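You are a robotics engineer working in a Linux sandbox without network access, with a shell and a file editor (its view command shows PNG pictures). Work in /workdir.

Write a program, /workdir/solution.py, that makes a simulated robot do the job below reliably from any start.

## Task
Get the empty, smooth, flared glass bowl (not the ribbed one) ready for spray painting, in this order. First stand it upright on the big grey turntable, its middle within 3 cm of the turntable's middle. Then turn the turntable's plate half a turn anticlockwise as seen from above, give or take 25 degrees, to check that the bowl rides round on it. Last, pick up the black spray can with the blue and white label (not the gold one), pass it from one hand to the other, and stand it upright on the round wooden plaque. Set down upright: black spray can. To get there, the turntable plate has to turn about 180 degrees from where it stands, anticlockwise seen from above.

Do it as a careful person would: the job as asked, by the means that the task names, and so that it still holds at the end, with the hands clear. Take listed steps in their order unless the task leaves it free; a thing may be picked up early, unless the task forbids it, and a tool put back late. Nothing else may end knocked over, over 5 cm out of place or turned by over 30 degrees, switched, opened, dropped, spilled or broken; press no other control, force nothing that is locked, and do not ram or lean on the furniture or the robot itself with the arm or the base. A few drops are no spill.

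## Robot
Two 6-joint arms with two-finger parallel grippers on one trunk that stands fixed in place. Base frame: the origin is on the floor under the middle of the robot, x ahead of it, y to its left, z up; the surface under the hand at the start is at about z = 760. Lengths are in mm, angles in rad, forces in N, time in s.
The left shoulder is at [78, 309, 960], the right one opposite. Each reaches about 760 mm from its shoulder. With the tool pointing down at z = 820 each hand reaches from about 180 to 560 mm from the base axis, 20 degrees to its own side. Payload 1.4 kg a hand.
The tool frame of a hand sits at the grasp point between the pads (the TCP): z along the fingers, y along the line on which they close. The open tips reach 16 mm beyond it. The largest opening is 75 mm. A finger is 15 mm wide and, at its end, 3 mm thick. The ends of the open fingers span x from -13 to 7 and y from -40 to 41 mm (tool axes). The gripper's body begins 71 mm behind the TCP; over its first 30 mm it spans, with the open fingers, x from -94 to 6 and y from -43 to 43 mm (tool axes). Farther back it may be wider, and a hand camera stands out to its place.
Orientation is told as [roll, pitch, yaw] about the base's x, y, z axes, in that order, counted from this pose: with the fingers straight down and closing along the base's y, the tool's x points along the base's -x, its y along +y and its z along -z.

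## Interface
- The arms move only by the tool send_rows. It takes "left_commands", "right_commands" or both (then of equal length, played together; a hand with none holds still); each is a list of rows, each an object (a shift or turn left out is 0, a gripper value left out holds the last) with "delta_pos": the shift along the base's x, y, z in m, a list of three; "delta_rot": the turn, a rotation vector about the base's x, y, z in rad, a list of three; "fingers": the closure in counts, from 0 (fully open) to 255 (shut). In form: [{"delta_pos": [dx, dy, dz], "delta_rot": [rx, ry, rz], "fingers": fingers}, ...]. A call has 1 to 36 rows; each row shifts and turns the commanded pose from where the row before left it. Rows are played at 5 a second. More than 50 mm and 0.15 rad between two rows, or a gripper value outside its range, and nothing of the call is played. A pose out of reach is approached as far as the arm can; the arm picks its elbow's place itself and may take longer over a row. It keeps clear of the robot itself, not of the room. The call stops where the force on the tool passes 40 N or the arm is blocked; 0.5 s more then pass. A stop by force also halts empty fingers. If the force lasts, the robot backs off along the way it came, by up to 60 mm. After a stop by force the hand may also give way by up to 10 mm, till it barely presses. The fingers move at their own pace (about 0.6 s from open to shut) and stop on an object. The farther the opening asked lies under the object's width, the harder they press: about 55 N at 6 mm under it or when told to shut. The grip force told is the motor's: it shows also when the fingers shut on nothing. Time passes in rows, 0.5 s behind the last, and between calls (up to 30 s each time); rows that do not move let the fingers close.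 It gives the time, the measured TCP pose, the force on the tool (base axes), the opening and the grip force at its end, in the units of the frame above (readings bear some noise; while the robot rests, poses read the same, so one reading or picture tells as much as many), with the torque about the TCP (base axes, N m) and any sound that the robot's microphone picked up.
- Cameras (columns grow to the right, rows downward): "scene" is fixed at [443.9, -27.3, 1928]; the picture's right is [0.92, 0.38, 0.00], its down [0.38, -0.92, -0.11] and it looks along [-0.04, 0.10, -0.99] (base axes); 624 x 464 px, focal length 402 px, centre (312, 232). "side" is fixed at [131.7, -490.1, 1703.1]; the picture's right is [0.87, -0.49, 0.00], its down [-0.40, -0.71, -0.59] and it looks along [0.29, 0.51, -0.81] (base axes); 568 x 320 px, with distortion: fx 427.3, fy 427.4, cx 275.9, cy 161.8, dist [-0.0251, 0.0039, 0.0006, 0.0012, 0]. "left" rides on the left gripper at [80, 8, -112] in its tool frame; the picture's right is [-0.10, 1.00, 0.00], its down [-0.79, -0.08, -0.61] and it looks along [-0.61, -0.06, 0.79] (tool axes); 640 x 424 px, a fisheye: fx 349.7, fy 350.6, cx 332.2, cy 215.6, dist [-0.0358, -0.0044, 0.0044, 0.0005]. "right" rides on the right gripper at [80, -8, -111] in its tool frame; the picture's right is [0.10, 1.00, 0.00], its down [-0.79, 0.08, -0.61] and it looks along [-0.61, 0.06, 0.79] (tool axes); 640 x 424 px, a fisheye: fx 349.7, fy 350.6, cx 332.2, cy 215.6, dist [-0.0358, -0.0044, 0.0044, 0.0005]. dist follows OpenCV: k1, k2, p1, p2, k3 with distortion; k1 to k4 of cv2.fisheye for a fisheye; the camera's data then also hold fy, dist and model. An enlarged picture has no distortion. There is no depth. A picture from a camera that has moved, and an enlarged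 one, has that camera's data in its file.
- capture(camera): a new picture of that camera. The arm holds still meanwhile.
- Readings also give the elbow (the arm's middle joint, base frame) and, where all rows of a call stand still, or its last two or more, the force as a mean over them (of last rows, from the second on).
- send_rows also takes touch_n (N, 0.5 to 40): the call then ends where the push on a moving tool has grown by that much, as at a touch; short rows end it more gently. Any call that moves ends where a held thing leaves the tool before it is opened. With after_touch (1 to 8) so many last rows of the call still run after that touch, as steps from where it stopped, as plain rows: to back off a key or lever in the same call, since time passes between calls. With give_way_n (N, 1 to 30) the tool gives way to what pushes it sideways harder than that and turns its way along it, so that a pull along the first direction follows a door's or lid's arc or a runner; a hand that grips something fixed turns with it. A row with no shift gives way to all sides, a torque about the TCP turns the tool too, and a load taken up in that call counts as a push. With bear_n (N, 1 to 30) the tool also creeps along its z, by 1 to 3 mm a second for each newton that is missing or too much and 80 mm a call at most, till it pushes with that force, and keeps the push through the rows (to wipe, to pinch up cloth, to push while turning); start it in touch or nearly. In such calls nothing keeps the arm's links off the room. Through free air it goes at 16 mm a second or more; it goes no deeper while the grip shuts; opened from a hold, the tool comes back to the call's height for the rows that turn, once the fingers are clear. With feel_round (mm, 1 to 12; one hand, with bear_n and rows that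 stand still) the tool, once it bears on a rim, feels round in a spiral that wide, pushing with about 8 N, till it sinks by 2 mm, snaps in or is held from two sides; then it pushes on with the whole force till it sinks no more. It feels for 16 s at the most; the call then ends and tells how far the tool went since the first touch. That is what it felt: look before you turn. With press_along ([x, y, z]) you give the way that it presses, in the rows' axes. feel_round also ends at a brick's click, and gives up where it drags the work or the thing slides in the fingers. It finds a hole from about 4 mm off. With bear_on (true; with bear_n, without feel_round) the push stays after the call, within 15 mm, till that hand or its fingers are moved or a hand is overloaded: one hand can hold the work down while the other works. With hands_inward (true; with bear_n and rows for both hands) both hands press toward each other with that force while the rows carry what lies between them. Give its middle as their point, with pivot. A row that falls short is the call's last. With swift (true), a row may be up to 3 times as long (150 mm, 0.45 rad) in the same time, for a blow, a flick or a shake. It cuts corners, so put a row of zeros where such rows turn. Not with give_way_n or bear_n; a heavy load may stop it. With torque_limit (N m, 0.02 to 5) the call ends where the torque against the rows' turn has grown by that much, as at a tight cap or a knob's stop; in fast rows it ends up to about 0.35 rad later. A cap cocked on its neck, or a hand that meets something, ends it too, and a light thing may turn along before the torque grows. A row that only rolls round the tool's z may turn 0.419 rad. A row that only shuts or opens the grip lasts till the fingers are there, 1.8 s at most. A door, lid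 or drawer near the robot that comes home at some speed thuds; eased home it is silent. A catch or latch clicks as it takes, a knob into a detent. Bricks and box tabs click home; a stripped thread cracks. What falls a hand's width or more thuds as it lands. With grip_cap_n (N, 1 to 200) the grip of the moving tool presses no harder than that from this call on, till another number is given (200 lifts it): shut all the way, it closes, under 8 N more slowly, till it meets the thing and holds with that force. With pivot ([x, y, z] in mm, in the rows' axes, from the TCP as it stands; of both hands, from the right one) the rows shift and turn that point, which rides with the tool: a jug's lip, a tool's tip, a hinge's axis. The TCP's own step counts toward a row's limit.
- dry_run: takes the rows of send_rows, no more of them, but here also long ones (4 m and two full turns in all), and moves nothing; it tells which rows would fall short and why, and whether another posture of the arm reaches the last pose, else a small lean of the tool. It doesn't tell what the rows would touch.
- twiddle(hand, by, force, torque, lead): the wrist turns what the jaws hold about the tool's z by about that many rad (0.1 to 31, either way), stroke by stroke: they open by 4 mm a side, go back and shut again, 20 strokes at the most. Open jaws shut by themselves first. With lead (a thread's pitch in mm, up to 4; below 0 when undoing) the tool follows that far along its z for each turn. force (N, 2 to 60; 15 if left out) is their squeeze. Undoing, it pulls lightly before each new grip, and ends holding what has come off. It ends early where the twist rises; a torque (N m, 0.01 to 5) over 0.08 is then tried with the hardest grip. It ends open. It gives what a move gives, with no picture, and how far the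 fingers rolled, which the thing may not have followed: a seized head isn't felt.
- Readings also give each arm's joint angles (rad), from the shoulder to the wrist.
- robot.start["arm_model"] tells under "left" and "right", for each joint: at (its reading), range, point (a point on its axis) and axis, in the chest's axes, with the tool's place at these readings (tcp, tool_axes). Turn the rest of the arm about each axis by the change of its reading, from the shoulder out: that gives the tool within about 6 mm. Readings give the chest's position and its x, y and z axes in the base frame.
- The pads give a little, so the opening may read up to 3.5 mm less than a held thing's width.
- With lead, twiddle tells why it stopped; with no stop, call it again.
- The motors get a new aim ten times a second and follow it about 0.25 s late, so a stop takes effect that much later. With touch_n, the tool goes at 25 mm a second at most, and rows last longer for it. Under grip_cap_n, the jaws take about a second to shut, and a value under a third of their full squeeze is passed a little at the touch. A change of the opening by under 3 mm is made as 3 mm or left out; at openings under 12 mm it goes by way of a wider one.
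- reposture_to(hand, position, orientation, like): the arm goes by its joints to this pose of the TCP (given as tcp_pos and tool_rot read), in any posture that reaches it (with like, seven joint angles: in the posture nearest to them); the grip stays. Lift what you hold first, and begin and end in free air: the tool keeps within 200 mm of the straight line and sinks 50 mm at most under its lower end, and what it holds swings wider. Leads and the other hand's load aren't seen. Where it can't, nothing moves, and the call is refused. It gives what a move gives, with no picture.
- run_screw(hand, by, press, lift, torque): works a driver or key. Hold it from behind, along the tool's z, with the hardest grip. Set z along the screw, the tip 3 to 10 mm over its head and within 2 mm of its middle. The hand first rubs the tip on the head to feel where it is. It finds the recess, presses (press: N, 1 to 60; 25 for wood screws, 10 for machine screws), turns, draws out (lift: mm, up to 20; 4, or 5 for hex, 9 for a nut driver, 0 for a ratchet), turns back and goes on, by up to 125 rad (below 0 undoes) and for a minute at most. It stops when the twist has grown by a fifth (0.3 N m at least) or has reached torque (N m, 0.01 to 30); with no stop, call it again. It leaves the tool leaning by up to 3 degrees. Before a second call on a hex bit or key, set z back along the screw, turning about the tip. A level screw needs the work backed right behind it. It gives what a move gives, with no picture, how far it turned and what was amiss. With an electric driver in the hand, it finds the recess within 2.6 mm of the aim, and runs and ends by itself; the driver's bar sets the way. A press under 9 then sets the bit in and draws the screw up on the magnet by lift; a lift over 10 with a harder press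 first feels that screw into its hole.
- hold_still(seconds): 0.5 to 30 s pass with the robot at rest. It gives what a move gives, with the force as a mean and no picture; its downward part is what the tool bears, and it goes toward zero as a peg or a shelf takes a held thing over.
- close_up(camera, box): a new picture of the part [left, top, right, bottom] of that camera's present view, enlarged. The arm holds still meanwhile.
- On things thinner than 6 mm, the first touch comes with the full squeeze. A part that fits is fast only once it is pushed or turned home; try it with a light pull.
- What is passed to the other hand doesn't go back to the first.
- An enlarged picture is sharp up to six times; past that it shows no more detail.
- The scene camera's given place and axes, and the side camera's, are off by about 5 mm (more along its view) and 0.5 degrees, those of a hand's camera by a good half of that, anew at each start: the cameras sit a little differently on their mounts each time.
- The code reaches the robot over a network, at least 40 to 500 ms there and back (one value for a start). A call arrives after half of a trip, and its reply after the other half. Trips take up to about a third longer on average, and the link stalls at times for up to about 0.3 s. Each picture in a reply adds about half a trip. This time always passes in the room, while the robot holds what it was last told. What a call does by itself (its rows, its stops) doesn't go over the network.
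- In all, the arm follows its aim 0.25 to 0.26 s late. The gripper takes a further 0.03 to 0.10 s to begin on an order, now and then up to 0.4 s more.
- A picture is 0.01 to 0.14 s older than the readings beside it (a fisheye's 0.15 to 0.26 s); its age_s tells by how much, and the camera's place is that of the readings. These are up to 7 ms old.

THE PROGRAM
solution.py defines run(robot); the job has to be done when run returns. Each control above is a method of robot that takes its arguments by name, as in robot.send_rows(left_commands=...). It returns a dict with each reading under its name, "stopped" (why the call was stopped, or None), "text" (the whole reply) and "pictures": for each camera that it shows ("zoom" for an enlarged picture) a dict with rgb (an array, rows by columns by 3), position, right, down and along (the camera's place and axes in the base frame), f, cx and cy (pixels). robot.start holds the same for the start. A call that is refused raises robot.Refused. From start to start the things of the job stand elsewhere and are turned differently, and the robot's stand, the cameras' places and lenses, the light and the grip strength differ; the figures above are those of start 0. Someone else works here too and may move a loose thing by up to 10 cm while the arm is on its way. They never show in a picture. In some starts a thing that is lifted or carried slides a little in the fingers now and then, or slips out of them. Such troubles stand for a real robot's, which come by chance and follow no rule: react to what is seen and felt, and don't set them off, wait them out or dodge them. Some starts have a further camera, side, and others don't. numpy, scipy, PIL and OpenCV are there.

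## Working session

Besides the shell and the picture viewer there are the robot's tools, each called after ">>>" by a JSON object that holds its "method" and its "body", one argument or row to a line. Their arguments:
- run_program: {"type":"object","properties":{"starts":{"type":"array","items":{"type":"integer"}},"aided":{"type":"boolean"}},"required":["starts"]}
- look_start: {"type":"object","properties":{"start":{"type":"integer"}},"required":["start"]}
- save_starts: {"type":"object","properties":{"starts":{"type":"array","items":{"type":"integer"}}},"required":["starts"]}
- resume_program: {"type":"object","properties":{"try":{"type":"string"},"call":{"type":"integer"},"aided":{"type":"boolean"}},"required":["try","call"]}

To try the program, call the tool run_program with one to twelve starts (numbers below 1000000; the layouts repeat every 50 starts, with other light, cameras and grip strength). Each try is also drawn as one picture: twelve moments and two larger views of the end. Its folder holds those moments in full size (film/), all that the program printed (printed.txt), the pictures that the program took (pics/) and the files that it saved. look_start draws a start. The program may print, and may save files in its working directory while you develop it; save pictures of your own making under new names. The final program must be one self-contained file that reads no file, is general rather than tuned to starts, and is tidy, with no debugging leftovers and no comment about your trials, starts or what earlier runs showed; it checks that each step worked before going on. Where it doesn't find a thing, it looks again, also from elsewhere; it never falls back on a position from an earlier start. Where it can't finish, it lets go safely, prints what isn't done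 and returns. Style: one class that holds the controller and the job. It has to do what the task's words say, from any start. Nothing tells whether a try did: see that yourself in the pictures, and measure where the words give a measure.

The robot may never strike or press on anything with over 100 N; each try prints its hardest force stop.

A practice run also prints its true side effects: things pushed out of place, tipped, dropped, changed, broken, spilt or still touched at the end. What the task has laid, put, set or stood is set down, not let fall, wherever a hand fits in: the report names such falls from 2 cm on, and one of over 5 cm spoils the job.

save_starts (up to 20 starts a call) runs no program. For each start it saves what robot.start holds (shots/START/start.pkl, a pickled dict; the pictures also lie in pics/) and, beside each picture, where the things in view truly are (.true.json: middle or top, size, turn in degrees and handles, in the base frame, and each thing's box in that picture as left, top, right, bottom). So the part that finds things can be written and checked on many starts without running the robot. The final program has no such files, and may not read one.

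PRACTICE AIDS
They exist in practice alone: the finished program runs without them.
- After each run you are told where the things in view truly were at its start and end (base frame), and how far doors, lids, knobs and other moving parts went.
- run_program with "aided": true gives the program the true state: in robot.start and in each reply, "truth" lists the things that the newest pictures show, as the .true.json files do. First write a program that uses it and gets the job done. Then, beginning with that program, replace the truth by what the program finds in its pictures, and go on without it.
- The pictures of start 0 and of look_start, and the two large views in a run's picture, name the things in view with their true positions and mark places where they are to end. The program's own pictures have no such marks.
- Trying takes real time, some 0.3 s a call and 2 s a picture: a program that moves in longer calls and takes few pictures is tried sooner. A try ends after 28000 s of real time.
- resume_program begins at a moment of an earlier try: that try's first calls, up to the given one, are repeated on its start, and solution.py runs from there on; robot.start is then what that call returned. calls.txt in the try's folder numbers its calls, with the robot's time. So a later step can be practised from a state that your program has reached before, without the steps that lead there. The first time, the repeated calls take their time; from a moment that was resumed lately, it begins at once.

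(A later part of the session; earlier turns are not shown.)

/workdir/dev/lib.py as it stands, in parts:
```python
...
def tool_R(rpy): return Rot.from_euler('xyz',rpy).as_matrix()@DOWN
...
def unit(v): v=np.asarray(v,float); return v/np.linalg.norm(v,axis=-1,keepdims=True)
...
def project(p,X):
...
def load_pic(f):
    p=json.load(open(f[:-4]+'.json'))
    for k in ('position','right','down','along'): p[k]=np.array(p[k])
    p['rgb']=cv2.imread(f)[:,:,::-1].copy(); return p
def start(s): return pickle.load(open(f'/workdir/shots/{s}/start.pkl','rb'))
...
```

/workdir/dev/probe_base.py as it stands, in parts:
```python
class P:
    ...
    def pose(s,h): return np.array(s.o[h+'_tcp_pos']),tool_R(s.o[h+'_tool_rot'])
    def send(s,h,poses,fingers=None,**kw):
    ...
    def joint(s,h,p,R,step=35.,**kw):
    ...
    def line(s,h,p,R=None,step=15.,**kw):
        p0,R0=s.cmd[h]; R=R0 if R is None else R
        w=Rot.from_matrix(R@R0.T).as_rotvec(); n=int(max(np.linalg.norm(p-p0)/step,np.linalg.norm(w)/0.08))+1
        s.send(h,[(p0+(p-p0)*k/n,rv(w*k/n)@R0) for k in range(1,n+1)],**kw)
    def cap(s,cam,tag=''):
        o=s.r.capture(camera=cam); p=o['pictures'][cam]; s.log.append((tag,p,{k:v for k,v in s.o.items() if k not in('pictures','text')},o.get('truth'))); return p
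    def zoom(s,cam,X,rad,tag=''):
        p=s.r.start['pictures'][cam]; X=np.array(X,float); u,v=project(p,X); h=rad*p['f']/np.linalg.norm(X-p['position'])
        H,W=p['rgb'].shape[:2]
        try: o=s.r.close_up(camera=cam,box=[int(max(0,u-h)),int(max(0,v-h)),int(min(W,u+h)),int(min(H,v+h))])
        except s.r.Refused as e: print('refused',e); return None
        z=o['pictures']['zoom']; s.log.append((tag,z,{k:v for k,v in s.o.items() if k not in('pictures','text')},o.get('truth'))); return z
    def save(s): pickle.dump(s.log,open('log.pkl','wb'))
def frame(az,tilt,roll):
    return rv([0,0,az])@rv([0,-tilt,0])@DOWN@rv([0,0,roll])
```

View /workdir/tmp/m0.png

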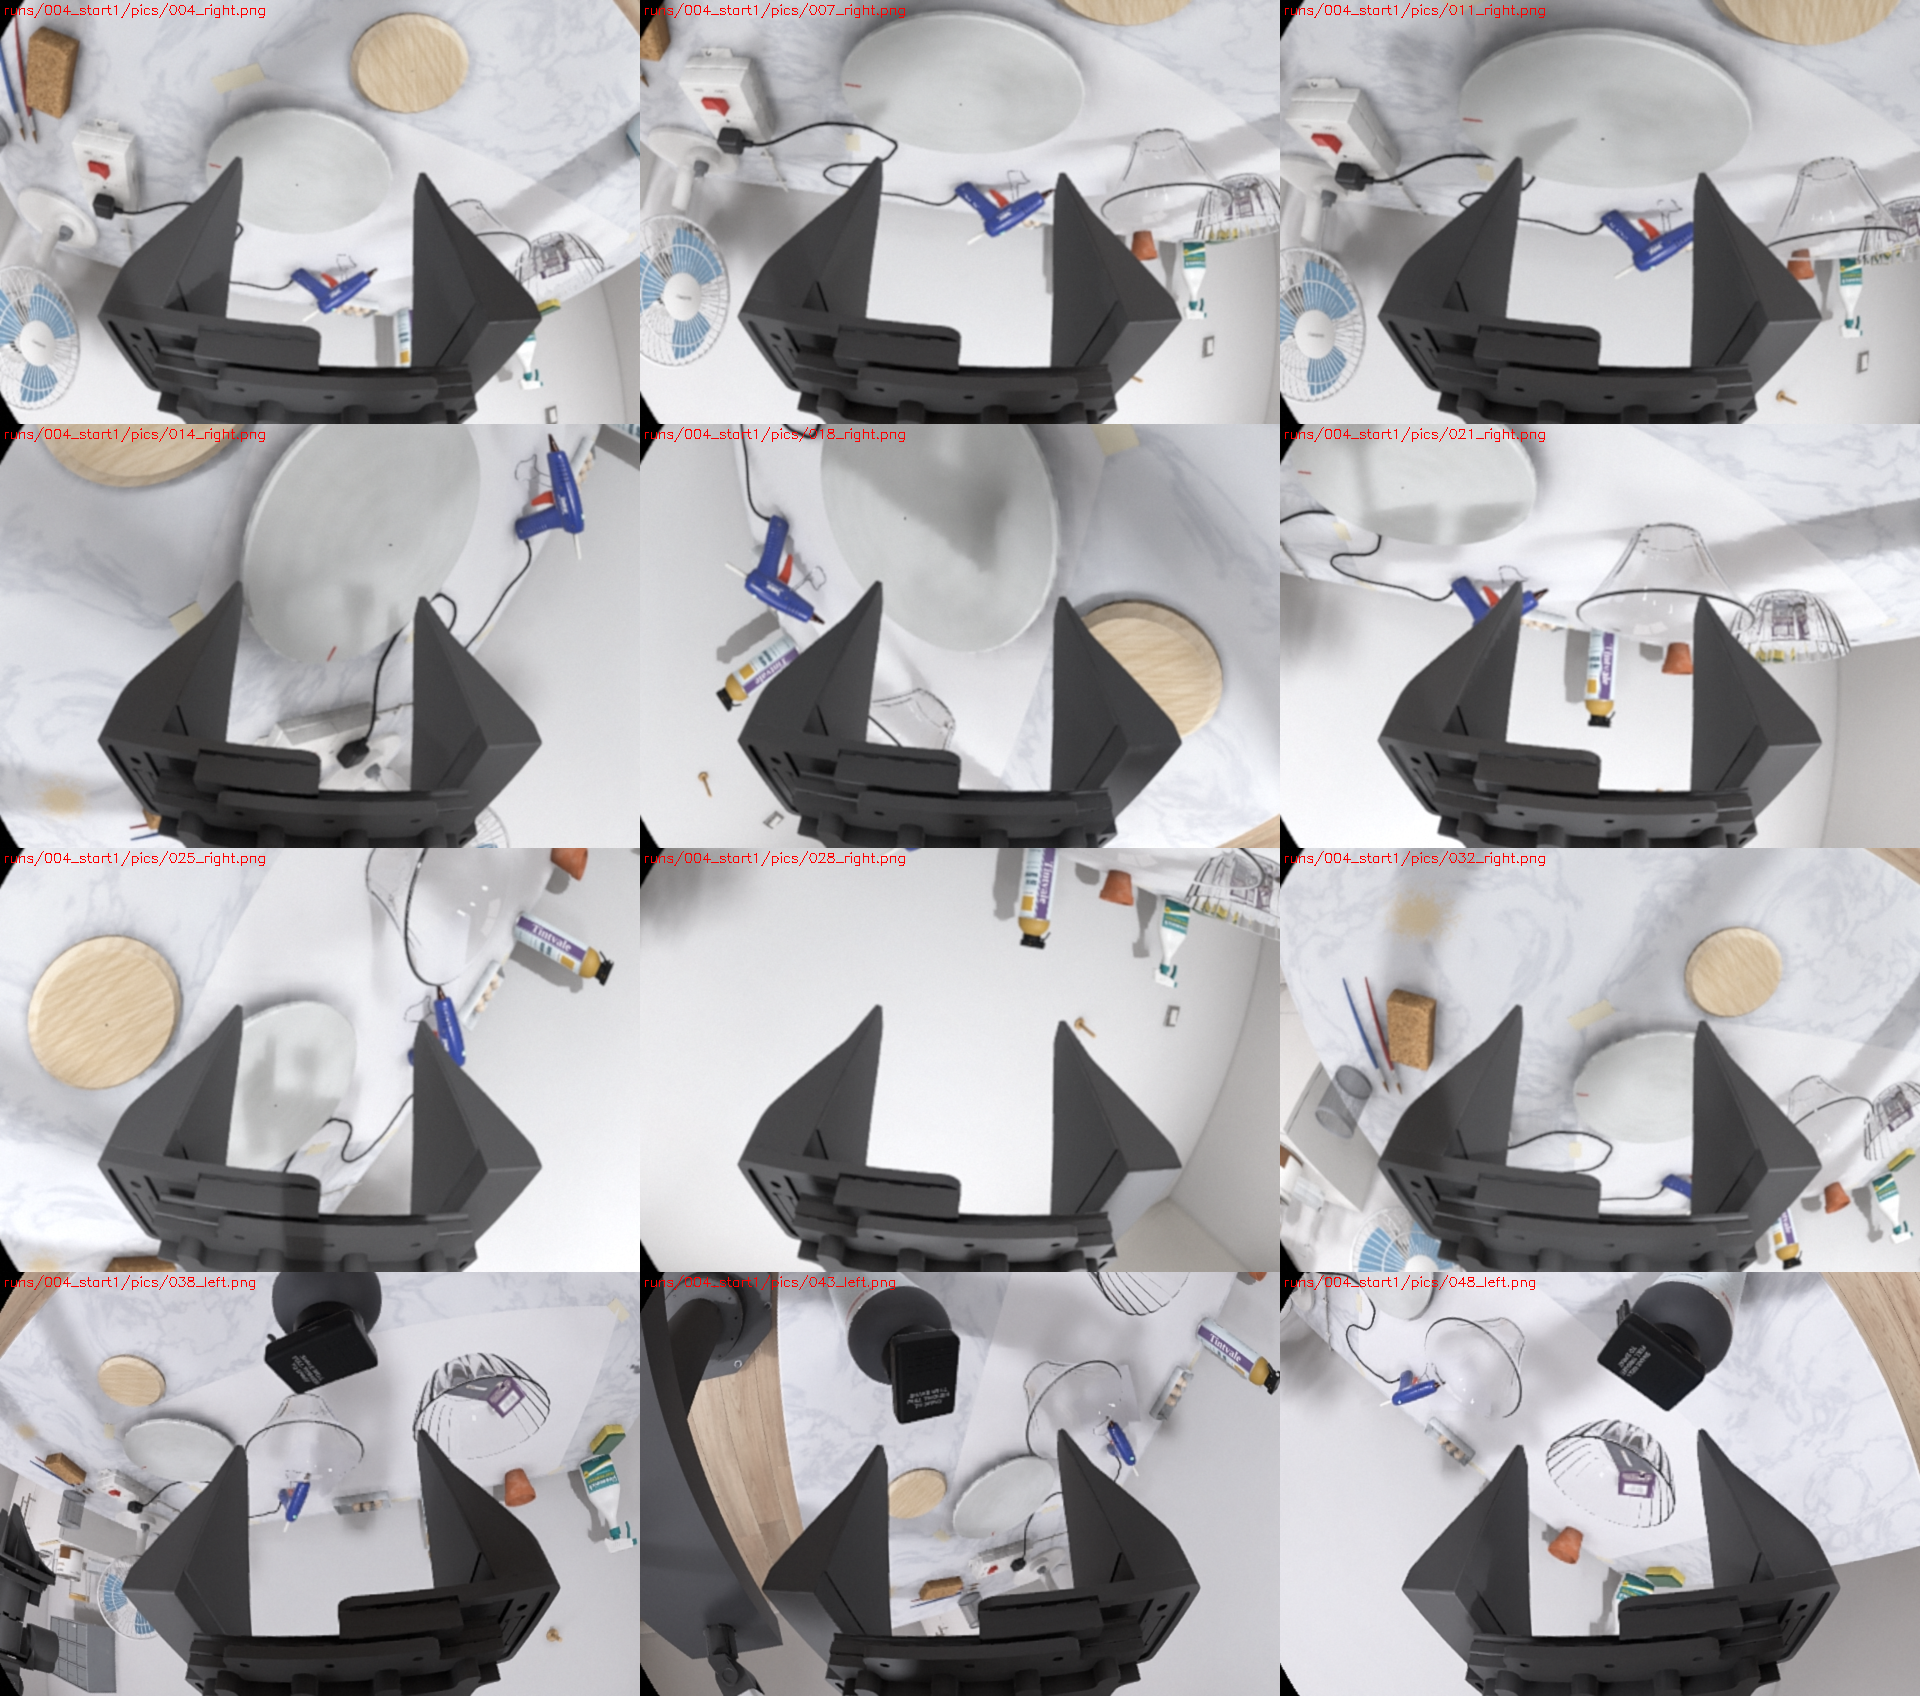

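View /workdir/tmp/m1.png

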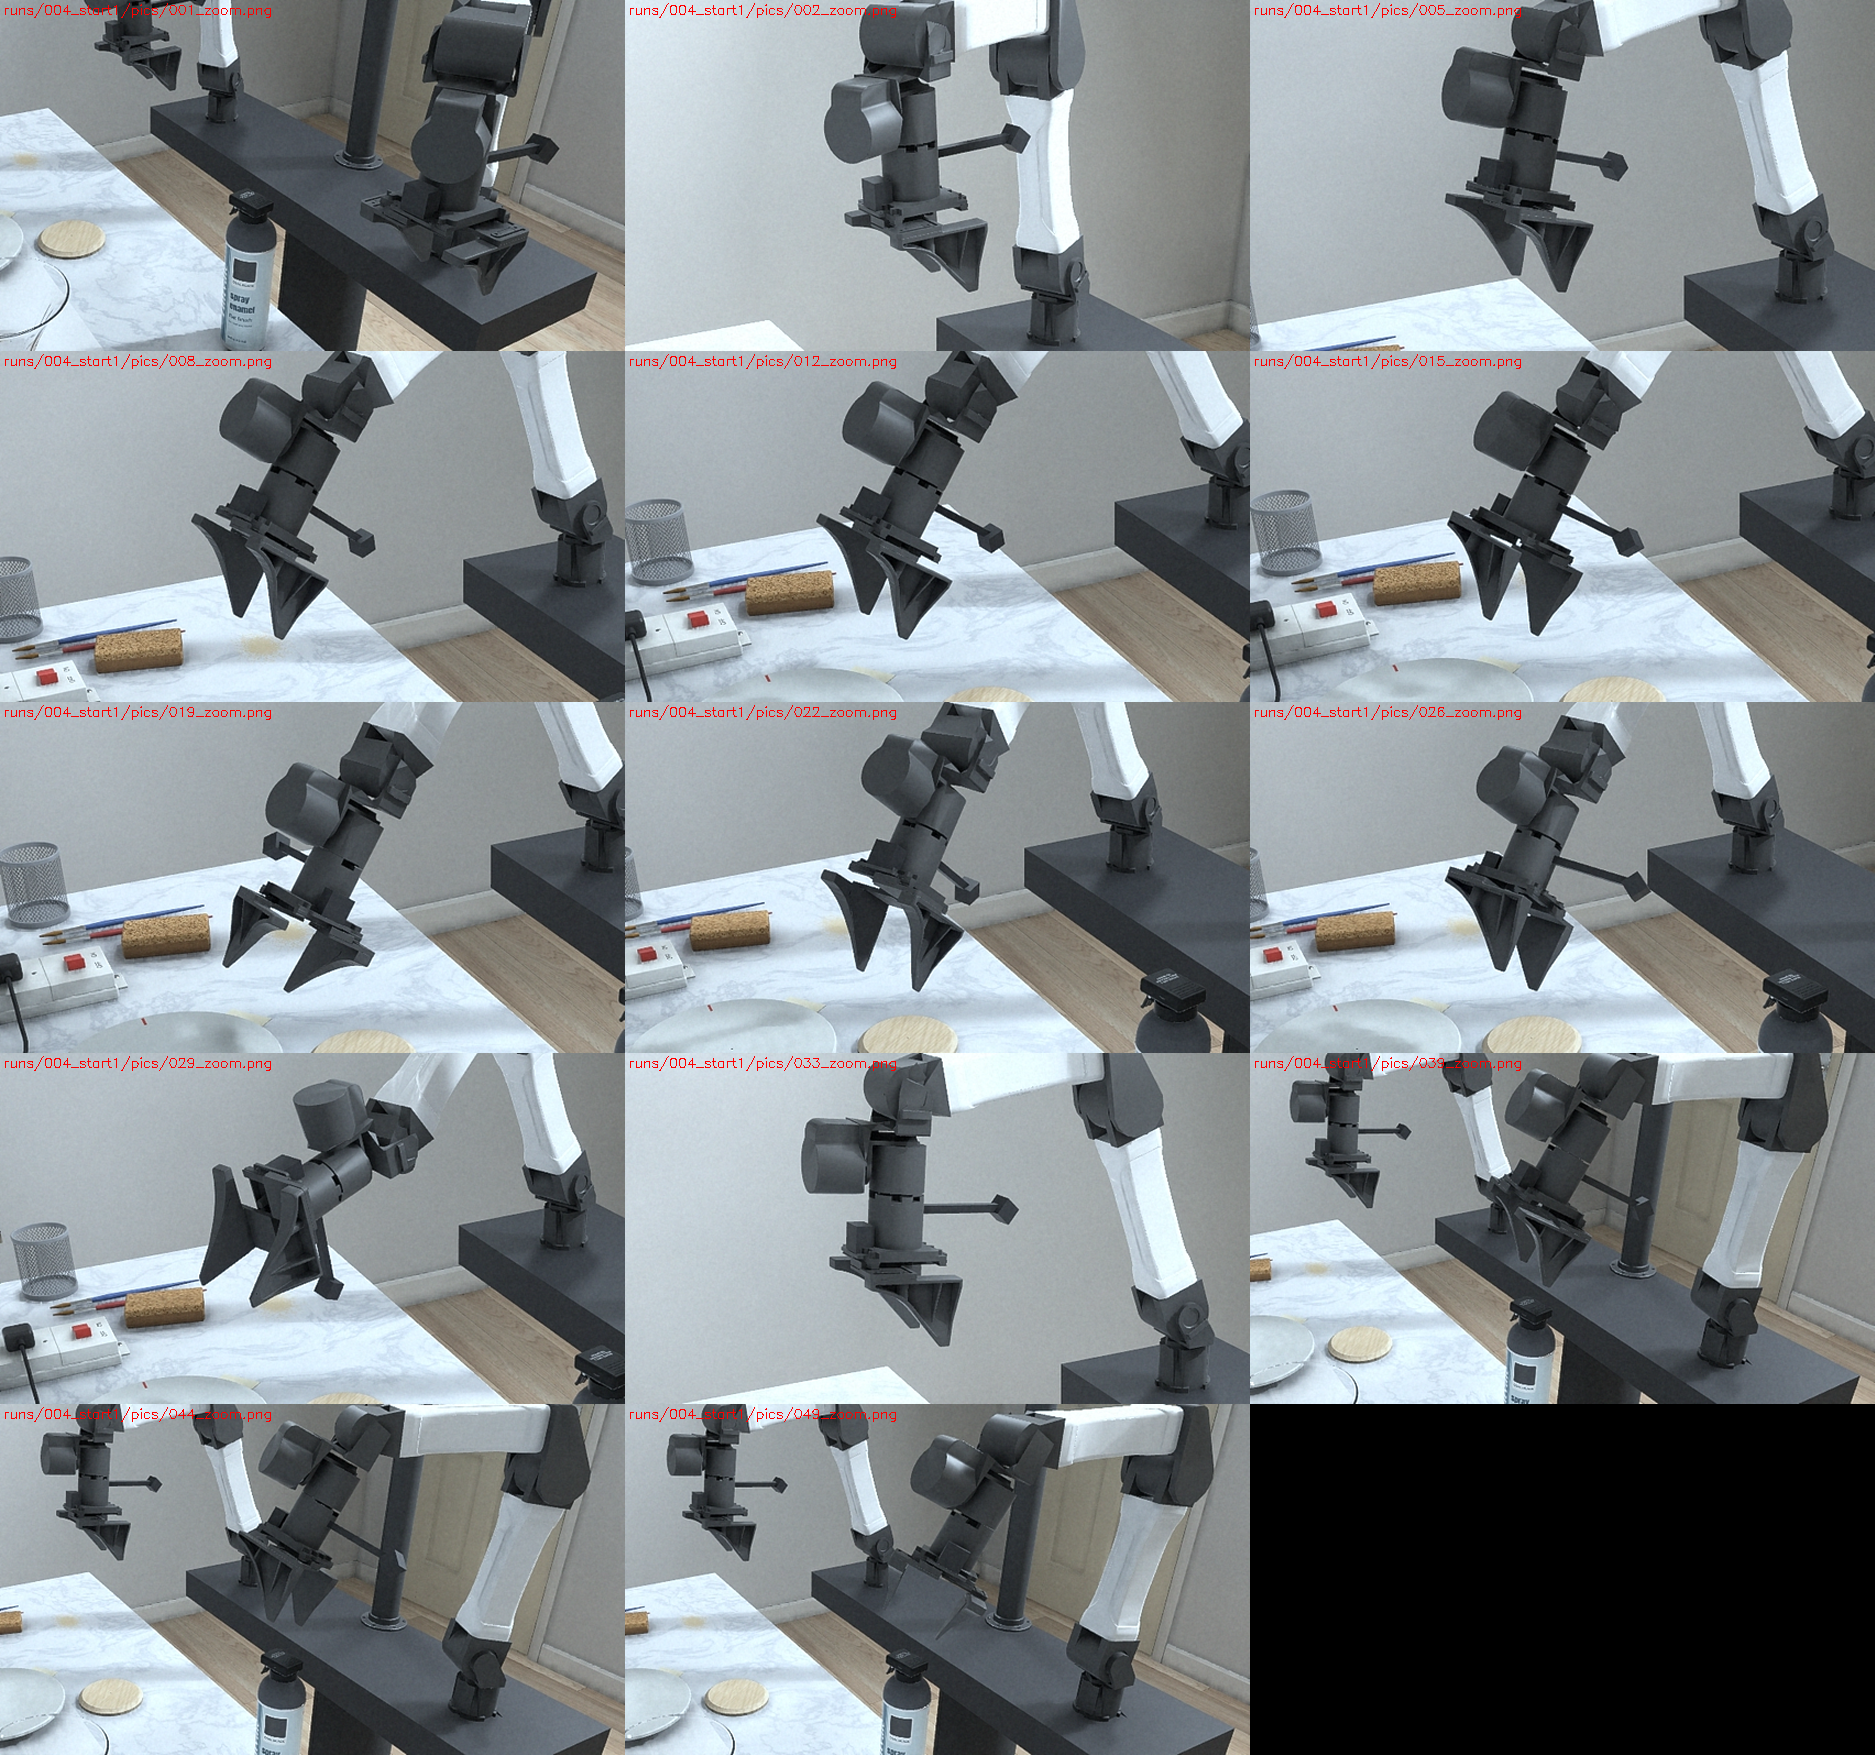

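```bash
cd /workdir/dev; cat >> lib.py <<'E'
def circle(c,r,n=90):
    a=np.arange(n)*2*np.pi/n
    return np.array(c,float)+r*np.stack([np.cos(a),np.sin(a),0*a],-1)
def dots(im,pic,X,col=(255,0,0),sc=1,rad=1):
    X=np.asarray(X,float).reshape(-1,3)
    X=X[unit(X-pic['position'])@pic['along']>0.2]
    for u,v in project(pic,X):
        if abs(u)<5000 and abs(v)<5000: cv2.circle(im,(int(round((u*sc-.5)*16)),int(round((v*sc-.5)*16))),int(rad*16),col,-1,cv2.LINE_AA,4)
def mont(ims,cols,out):
    h=max(i.shape[0] for i in ims); w=max(i.shape[1] for i in ims); rows=(len(ims)+cols-1)//cols
    M=np.zeros((rows*h,cols*w,3),np.uint8)
    for k,i in enumerate(ims):
        if i.ndim==2: i=np.dstack([i]*3)
        M[k//cols*h:k//cols*h+i.shape[0],k%cols*w:k%cols*w+i.shape[1]]=i
    cv2.imwrite('/workdir/tmp/'+out,M[:,:,::-1])
E
cat > t2.py <<'E'
from lib import *
L=pickle.load(open('../runs/004_start1/log.pkl','rb'))
ims=[]
for tag,p,o,t in L:
    if p.get('model')!='fisheye': continue
    im=p['rgb'].copy()
    dots(im,p,circle([678,-192,786],110)); dots(im,p,[678,-192,786],rad=2); dots(im,p,circle([482,-140,760],60,50)); dots(im,p,circle([670,80,854],90),(0,160,0));dots(im,p,circle([670,80,760],35,30),(0,160,0)); dots(im,p,circle([367,219,945],33,30),(255,255,0))
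    ims.append(im)
mont([ims[i] for i in (0,2,3,5,6,10)],3,'m0.png')
E
python3 t2.py
```

```text
(no output)
```

View /workdir/tmp/m0.png

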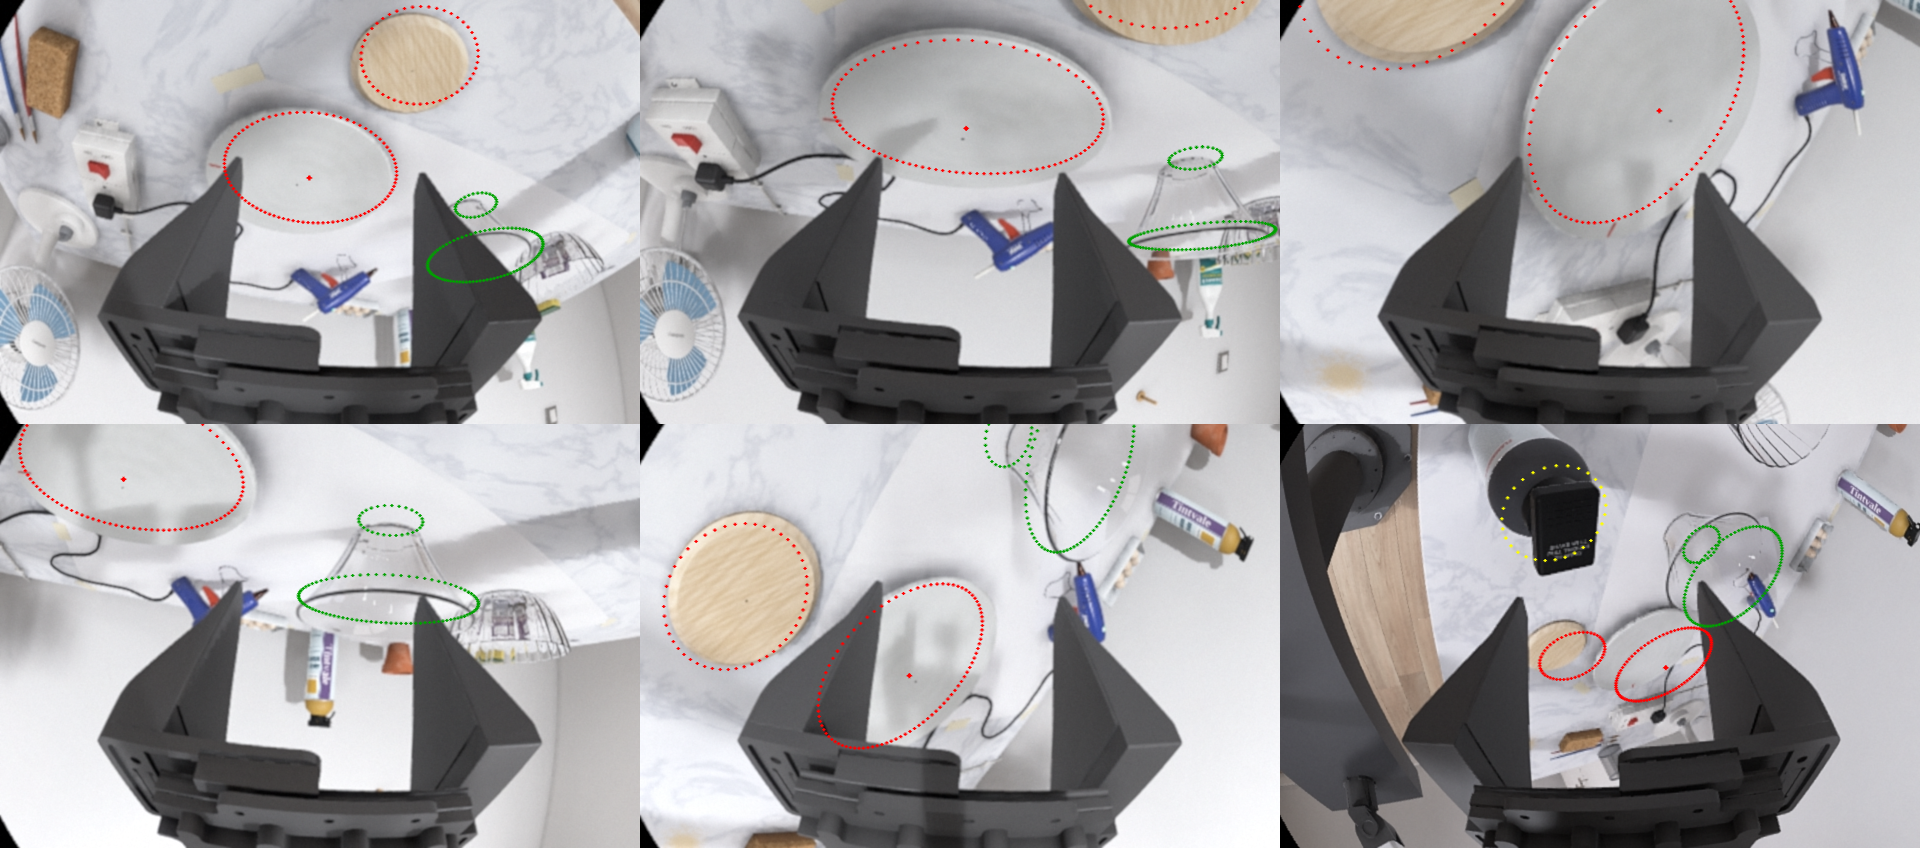

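```bash
cd /workdir/dev; cat >> lib.py <<'E'
def rect(pic,o,ex,ey,nx,ny,res):
    gx,gy=np.meshgrid((np.arange(nx)-(nx-1)/2)*res,(np.arange(ny)-(ny-1)/2)*res)
    X=np.array(o,float)+gx[...,None]*np.array(ex,float)+gy[...,None]*np.array(ey,float)
    uv=(project(pic,X)-.5).astype(np.float32)
    return cv2.remap(pic['rgb'],uv[...,0],uv[...,1],cv2.INTER_CUBIC)
def grid(im,res,step=10,gam=1):
    im=(255*(im/255.)**gam).astype(np.uint8); h,w=im.shape[:2]; ov=im.copy()
    for k in range(-40,41):
        x=int(round((w-1)/2+k*step/res)); y=int(round((h-1)/2+k*step/res)); c=(255,0,0) if k%5==0 else (0,200,0)
        cv2.line(ov,(x,0),(x,h),c,1); cv2.line(ov,(0,y),(w,y),c,1)
    return cv2.addWeighted(im,.75,ov,.25,0)
E
cat > t3.py <<'E'
from lib import *
R='../runs/003_start1/pics/'
z=[load_pic(R+f'00{i}_zoom.png') for i in range(1,7)]
ims=[grid(rect(z[1],[678,-192,786],[1,0,0],[0,-1,0],620,620,.45),.45)]
ims.append(grid(rect(z[0],[670,80,853],[1,0,0],[0,-1,0],620,620,.35),.35))
a=np.radians(98)
ims.append(grid(rect(z[2],[367,219,987],[np.cos(a),np.sin(a),0],[np.sin(a),-np.cos(a),0],620,620,.2),.2,gam=.5))
for p,c,res in ((z[5],[367,219,860],.45),(z[3],[670,80,810],.35)):
    d=unit((np.array(c)-p['position'])*[1,1,0]); ex=np.cross(d,[0,0,1])
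    ims.append(grid(rect(p,c,ex,[0,0,-1],620,620,res),res,gam=.7))
L=pickle.load(open('../runs/004_start1/log.pkl','rb'))
p=[x[1] for x in L if x[0]=='right' and 'model' not in x[1]][6]
c=[367,219,960];d=unit((np.array(c)-p['position'])*[1,1,0]); ex=np.cross(d,[0,0,1])
ims.append(grid(rect(p,c,ex,[0,0,-1],620,620,.2),.2,gam=.6))
mont(ims,3,'m0.png')
E
python3 t3.py
```

```text
(no output)
```

View /workdir/tmp/m0.png

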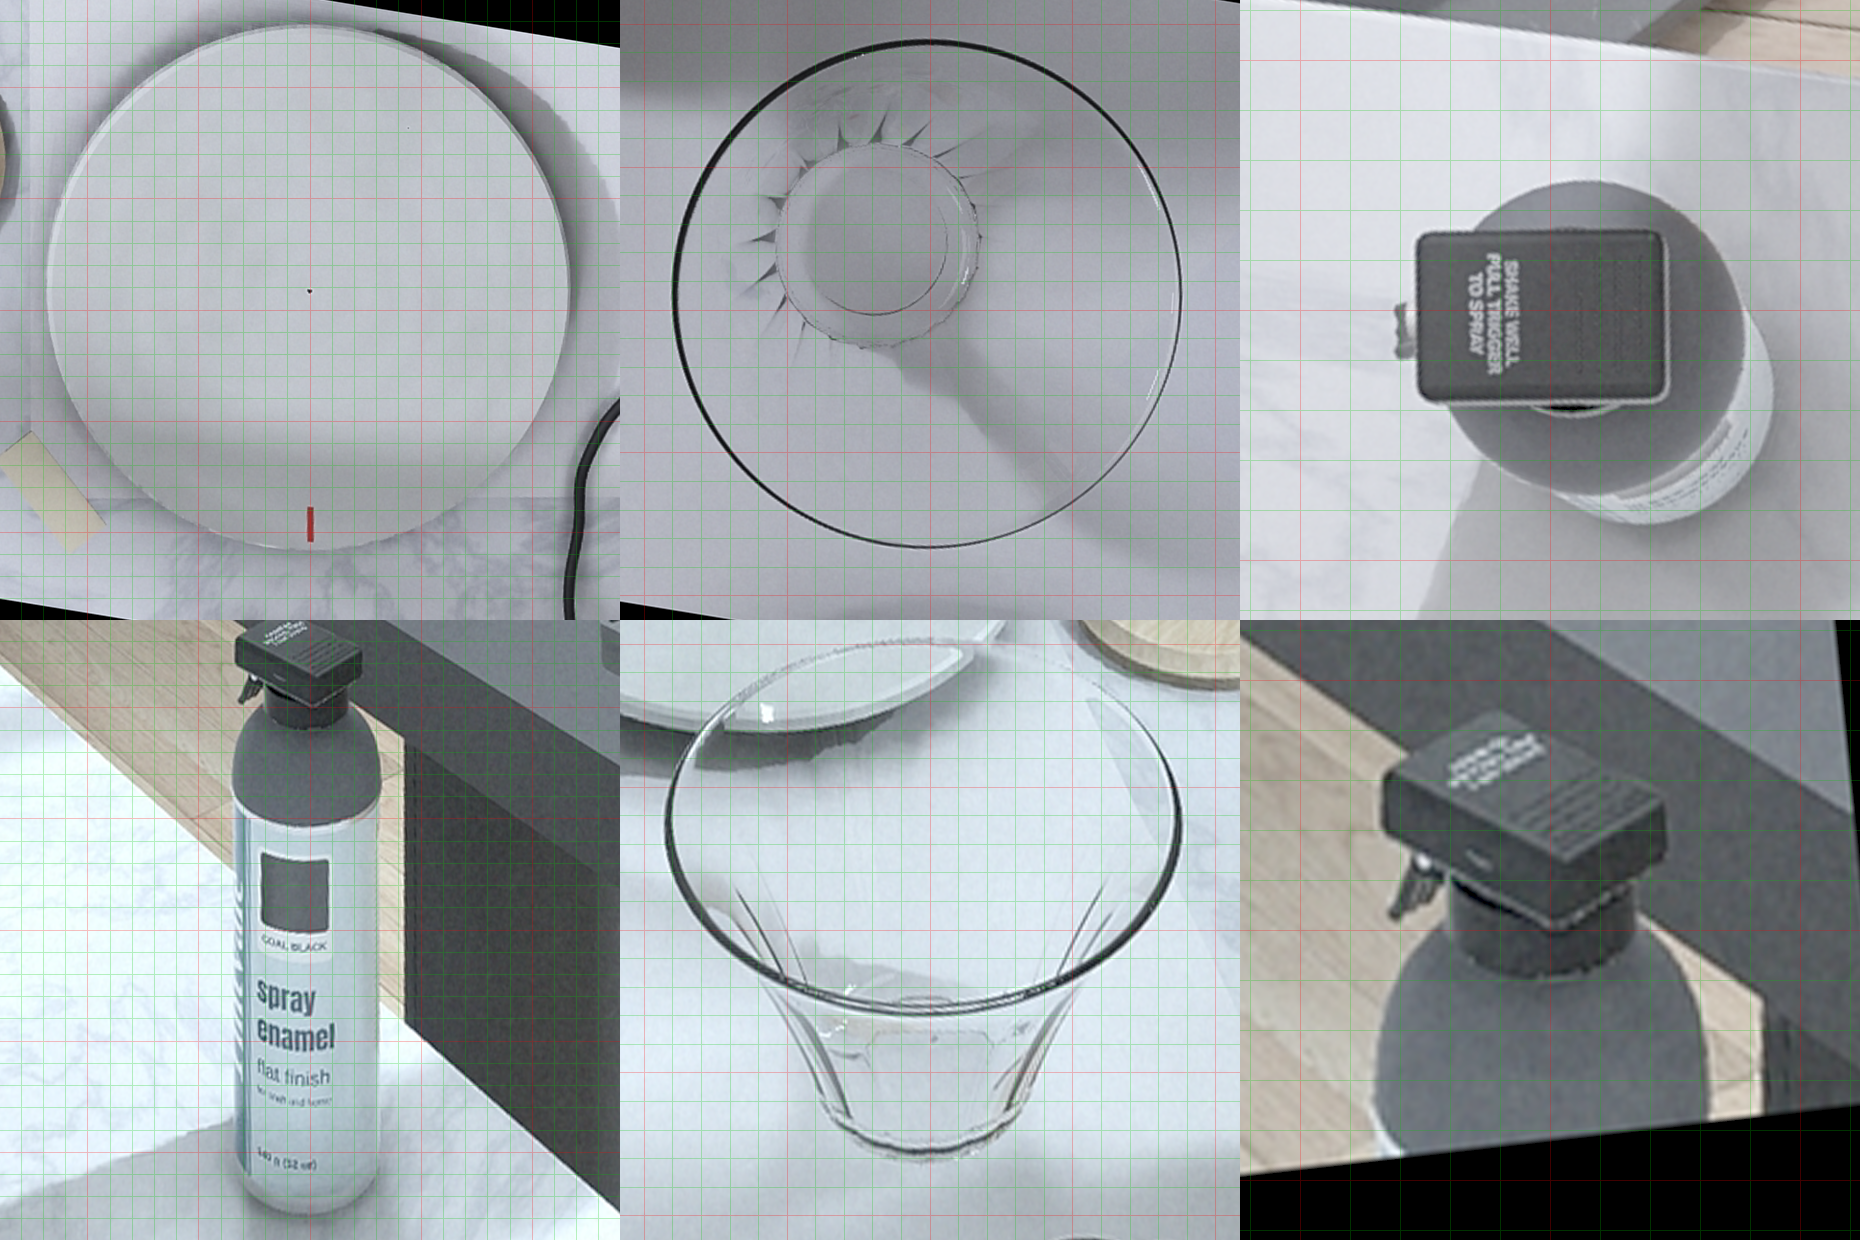

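```bash
cd /workdir; cat > dev/p3.py <<'E'
def run(robot):
    s=P(robot); D=np.radians
    cam=robot.start['pictures']['side']['position']
    s.line('right',s.cmd['right'][0]+[0,0,30]); s.line('left',s.cmd['left'][0]+[0,0,30])
    p=np.array([520.,-130,1080]); v=unit(p+[0,0,50]-cam)
    z=np.array([.6,0,-.8]); z=unit(z-v*(z@v))
    for name,x in (('alongx',v),('alongx',-v),('alongy',np.cross(v,z)),('alongy',-np.cross(v,z))):
        R=np.stack([x,np.cross(z,x),z],-1)
        if s.joint('right',p,R):
            P_,R=s.pose('right'); s.zoom('side',P_-100*R[:,2],165,name+'_open')
            s.send('right',[s.cmd['right']]*4,fingers=255); s.zoom('side',P_-100*R[:,2],165,name+'_shut'); s.cap('right','shut')
            s.send('right',[s.cmd['right']]*4,fingers=0)
    if s.joint('right',np.array([520,-70,950.]),frame(D(25),D(45),0)):
        s.line('right',np.array([520,-60,860.]),frame(D(35),D(30),0))
        pic=s.cap('right','bowl')
        u,v=project(pic,[670,80,810]); o=robot.close_up(camera='right',box=[int(u-125),int(max(0,v-85)),int(u+125),int(v+85)]); s.log.append(('bowlzoom',o['pictures']['zoom'],s.o,None)); print({k:v for k,v in o['pictures']['zoom'].items() if k!='rgb'})
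        s.line('right',np.array([520,-70,1000.]),frame(D(25),D(35),0))
    s.save()
E
cat dev/lib.py dev/probe_base.py dev/p3.py > solution.py
```

```text
(no output)
```

>>> {"method": "run_program", "body": {
  "starts": [1],
  "aided": true
}}

```text
start 1: the program ran to its end; ended at 26 s after 19 calls; force stops 0; side effects: none; picture: runs/005_start1/film.png
truly, at the start (base frame, mm): flared bowl middle [670.0, 80.0, 807.0], turned -98.0 degrees; turntable top [678.0, -192.0, 786.0], turned -90.0 degrees; turntable plate middle [678.0, -192.0, 782.0], turned to 0.0 degrees (shut 0.0, open 360.0); black spray paint can middle [367.0, 219.0, 873.0], turned 98.0 degrees; round wooden plaque middle [482.0, -140.0, 766.0], turned -123.0 degrees; black can trigger middle [371.0, 189.0, 960.0], turned to -0.0 degrees (shut 0.0, open 17.0)
truly, at the end (base frame, mm): flared bowl middle [670.0, 80.0, 807.0], turned -98.0 degrees; turntable top [678.0, -192.0, 786.0], turned -90.0 degrees; turntable plate middle [678.0, -192.0, 782.0], turned to 0.0 degrees (shut 0.0, open 360.0); black spray paint can middle [367.0, 219.0, 873.0], turned 98.0 degrees; round wooden plaque middle [428.0, -119.0, 766.0], turned -123.0 degrees; black can trigger middle [371.0, 189.0, 960.0], turned to -0.0 degrees (shut 0.0, open 17.0); wire stand middle [894.0, -29.0, 775.0], turned to -0.0 degrees (shut 0.0, open 60.0); glue gun middle [913.0, -47.0, 790.0], turned -45.0 degrees; loaded glue stick middle [932.0, -66.0, 852.0], slid to 30.0 (shut 0.0, open 100.0); sheet of paper middle [889.0, 10.0, 762.0], its own corners [[852.0, 131.0, 775.0], [761.0, 28.0, 760.0], [923.0, -115.0, 760.0], [1013.0, -12.0, 777.0]], 100% lying open; glue gun trigger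 middle [915.0, -49.0, 798.0], turned to -0.0 degrees (shut 0.0, open 18.0)
truly, parts that move: turntable plate turns from 0 (shut) to 360 (open) degrees: 0 at the start, 0 to 0 on the way, 0 at the end; black can trigger turns from 0 (shut) to 17 (open) degrees: -0 at the start, -0 to -0 on the way, -0 at the end; wire stand turns from 0 (shut) to 60 (open) degrees: -0 at the start, -0 to -0 on the way, -0 at the end; glue gun trigger turns from 0 (shut) to 18 (open) degrees: -0 at the start, -0 to -0 on the way, -0 at the end; loaded glue stick slides from 0 (shut) to 100 (open) mm: 30 at the start, 30 to 30 on the way, 30 at the end; outlet switch turns from -14 (shut) to 14 (open) degrees: 14 at the start, 14 to 14 on the way, 14 at the end
right err [ -0.3  -0.2 -29.9] [-0.   0.1 -0. ] at [ 294.  -156.6 1031. ] F [-1.9, 0.3, -1.0] [0.0, -0.05, 0.0] w 75.0 0.0 None [('right hand out of reach, approached as far as the arm can', 'row 1 (row 1: joint 4 at its end (1 is at the shoulder); short by 8.0 mm and 0.0 rad)')]
left err [-1.5 -1.3  0.2] [ 0.1 -0.3  0. ] at [ 273.1  443.7 1025. ] F [-3.6, -1.8, -3.0] [0.02, -0.05, -0.02] w 75.0 0.1 None []
right err [ -3.3  -2.6 -28.2] [ 0.4  0.5 -0.1] at [ 516.7 -132.6 1051.8] F [-9.4, -6.8, -5.4] [0.08, 0.01, 0.05] w 75.0 0.0 None []
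right err [ -1.7  -1.2 -26.2] [ 0.4 -0.2 -0. ] at [ 518.3 -131.2 1053.8] F [-1.9, -1.1, -0.2] [0.01, -0.01, -0.04] w 0.0 38.1 None []
right err [ -1.3  -0.7 -26.1] [ 0.4 -0.1  0. ] at [ 518.7 -130.7 1053.9] F [-0.7, -0.2, 1.4] [-0.04, 0.05, 0.01] w 75.0 0.0 None []
unreachable right [ 520. -130. 1080.] [ 0.35  0.21  1.43  0.87 -0.19  2.28] -0.22274760413887584
unreachable right [ 520. -130. 1080.] [ 0.51  0.25  1.43  0.87 -0.29 -2.29] -0.23414664192244317
right err [ -1.2   2.5 -36.3] [-0.5  0.7  0.2] at [ 518.8 -127.5 1043.7] F [1.0, 0.2, -1.4] [0.01, -0.04, 0.09] w 75.0 0.1 None []
right err [ -1.8   2.3 -34.9] [-0.3  0.6  0.3] at [ 518.2 -127.7 1045.1] F [1.2, 1.7, -0.3] [-0.01, 0.02, -0.04] w 0.0 38.0 None []
right err [ -1.7   2.1 -33.9] [-0.   0.6  0.2] at [ 518.3 -127.9 1046.1] F [1.3, 1.0, 0.7] [0.01, 0.0, -0.01] w 75.0 0.1 None []
right err [  0.7  -1.4 -26.9] [ 0.1  0.2 -0.7] at [520.7 -71.4 923.1] F [1.0, 1.4, 1.8] [-0.04, 0.08, 0.0] w 75.0 0.1 None []
right err [ -0.1  -1.1 -26. ] [ 0.4 -0.6 -0.4] at [519.9 -61.1 834. ] F [-7.0, -4.6, -0.4] [0.06, -0.03, -0.06] w 75.0 0.0 None []
{'position': array([ 420.8, -138.8,  888. ]), 'right': array([-0.6327,  0.7728, -0.0507]), 'down': array([0.2556, 0.2702, 0.9283]), 'along': array([ 0.731 ,  0.5743, -0.3685]), 'f': 797.6, 'cx': 275.0, 'cy': 184.4, 'age_s': 0.184}
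right err [  0.3   0.  -39.7] [-0.3  0.9  0.4] at [520.3 -70.  960.3] F [6.1, 2.5, -1.0] [0.03, -0.02, 0.03] w 75.0 0.2 None []
```

```bash
cd /workdir/dev; cat > t4.py <<'E'
from lib import *
L=pickle.load(open('../runs/005_start1/log.pkl','rb'))
ims=[]
for tag,p,o,t in L:
    P=np.array(o['right_tcp_pos']);R=tool_R(o['right_tool_rot'])
    if tag.startswith('alongx'): ims.append(grid(rect(p,P-100*R[:,2],R[:,1],R[:,2],620,620,.5),.5,gam=.6))
    if tag.startswith('alongy'): ims.append(grid(rect(p,P-100*R[:,2]-50*R[:,0],R[:,0],R[:,2],620,620,.5),.5,gam=.6))
    if tag=='shut': sh=p['rgb']
    if tag=='bowlzoom':
        c=[670,80,810];d=unit((np.array(c)-p['position'])*[1,1,0]); ex=np.cross(d,[0,0,1])
        b=grid(rect(p,c,ex,[0,0,-1],620,620,.35),.35)
mont(ims+[sh,b],3,'m0.png')
E
python3 t4.py
```

```text
(no output)
```

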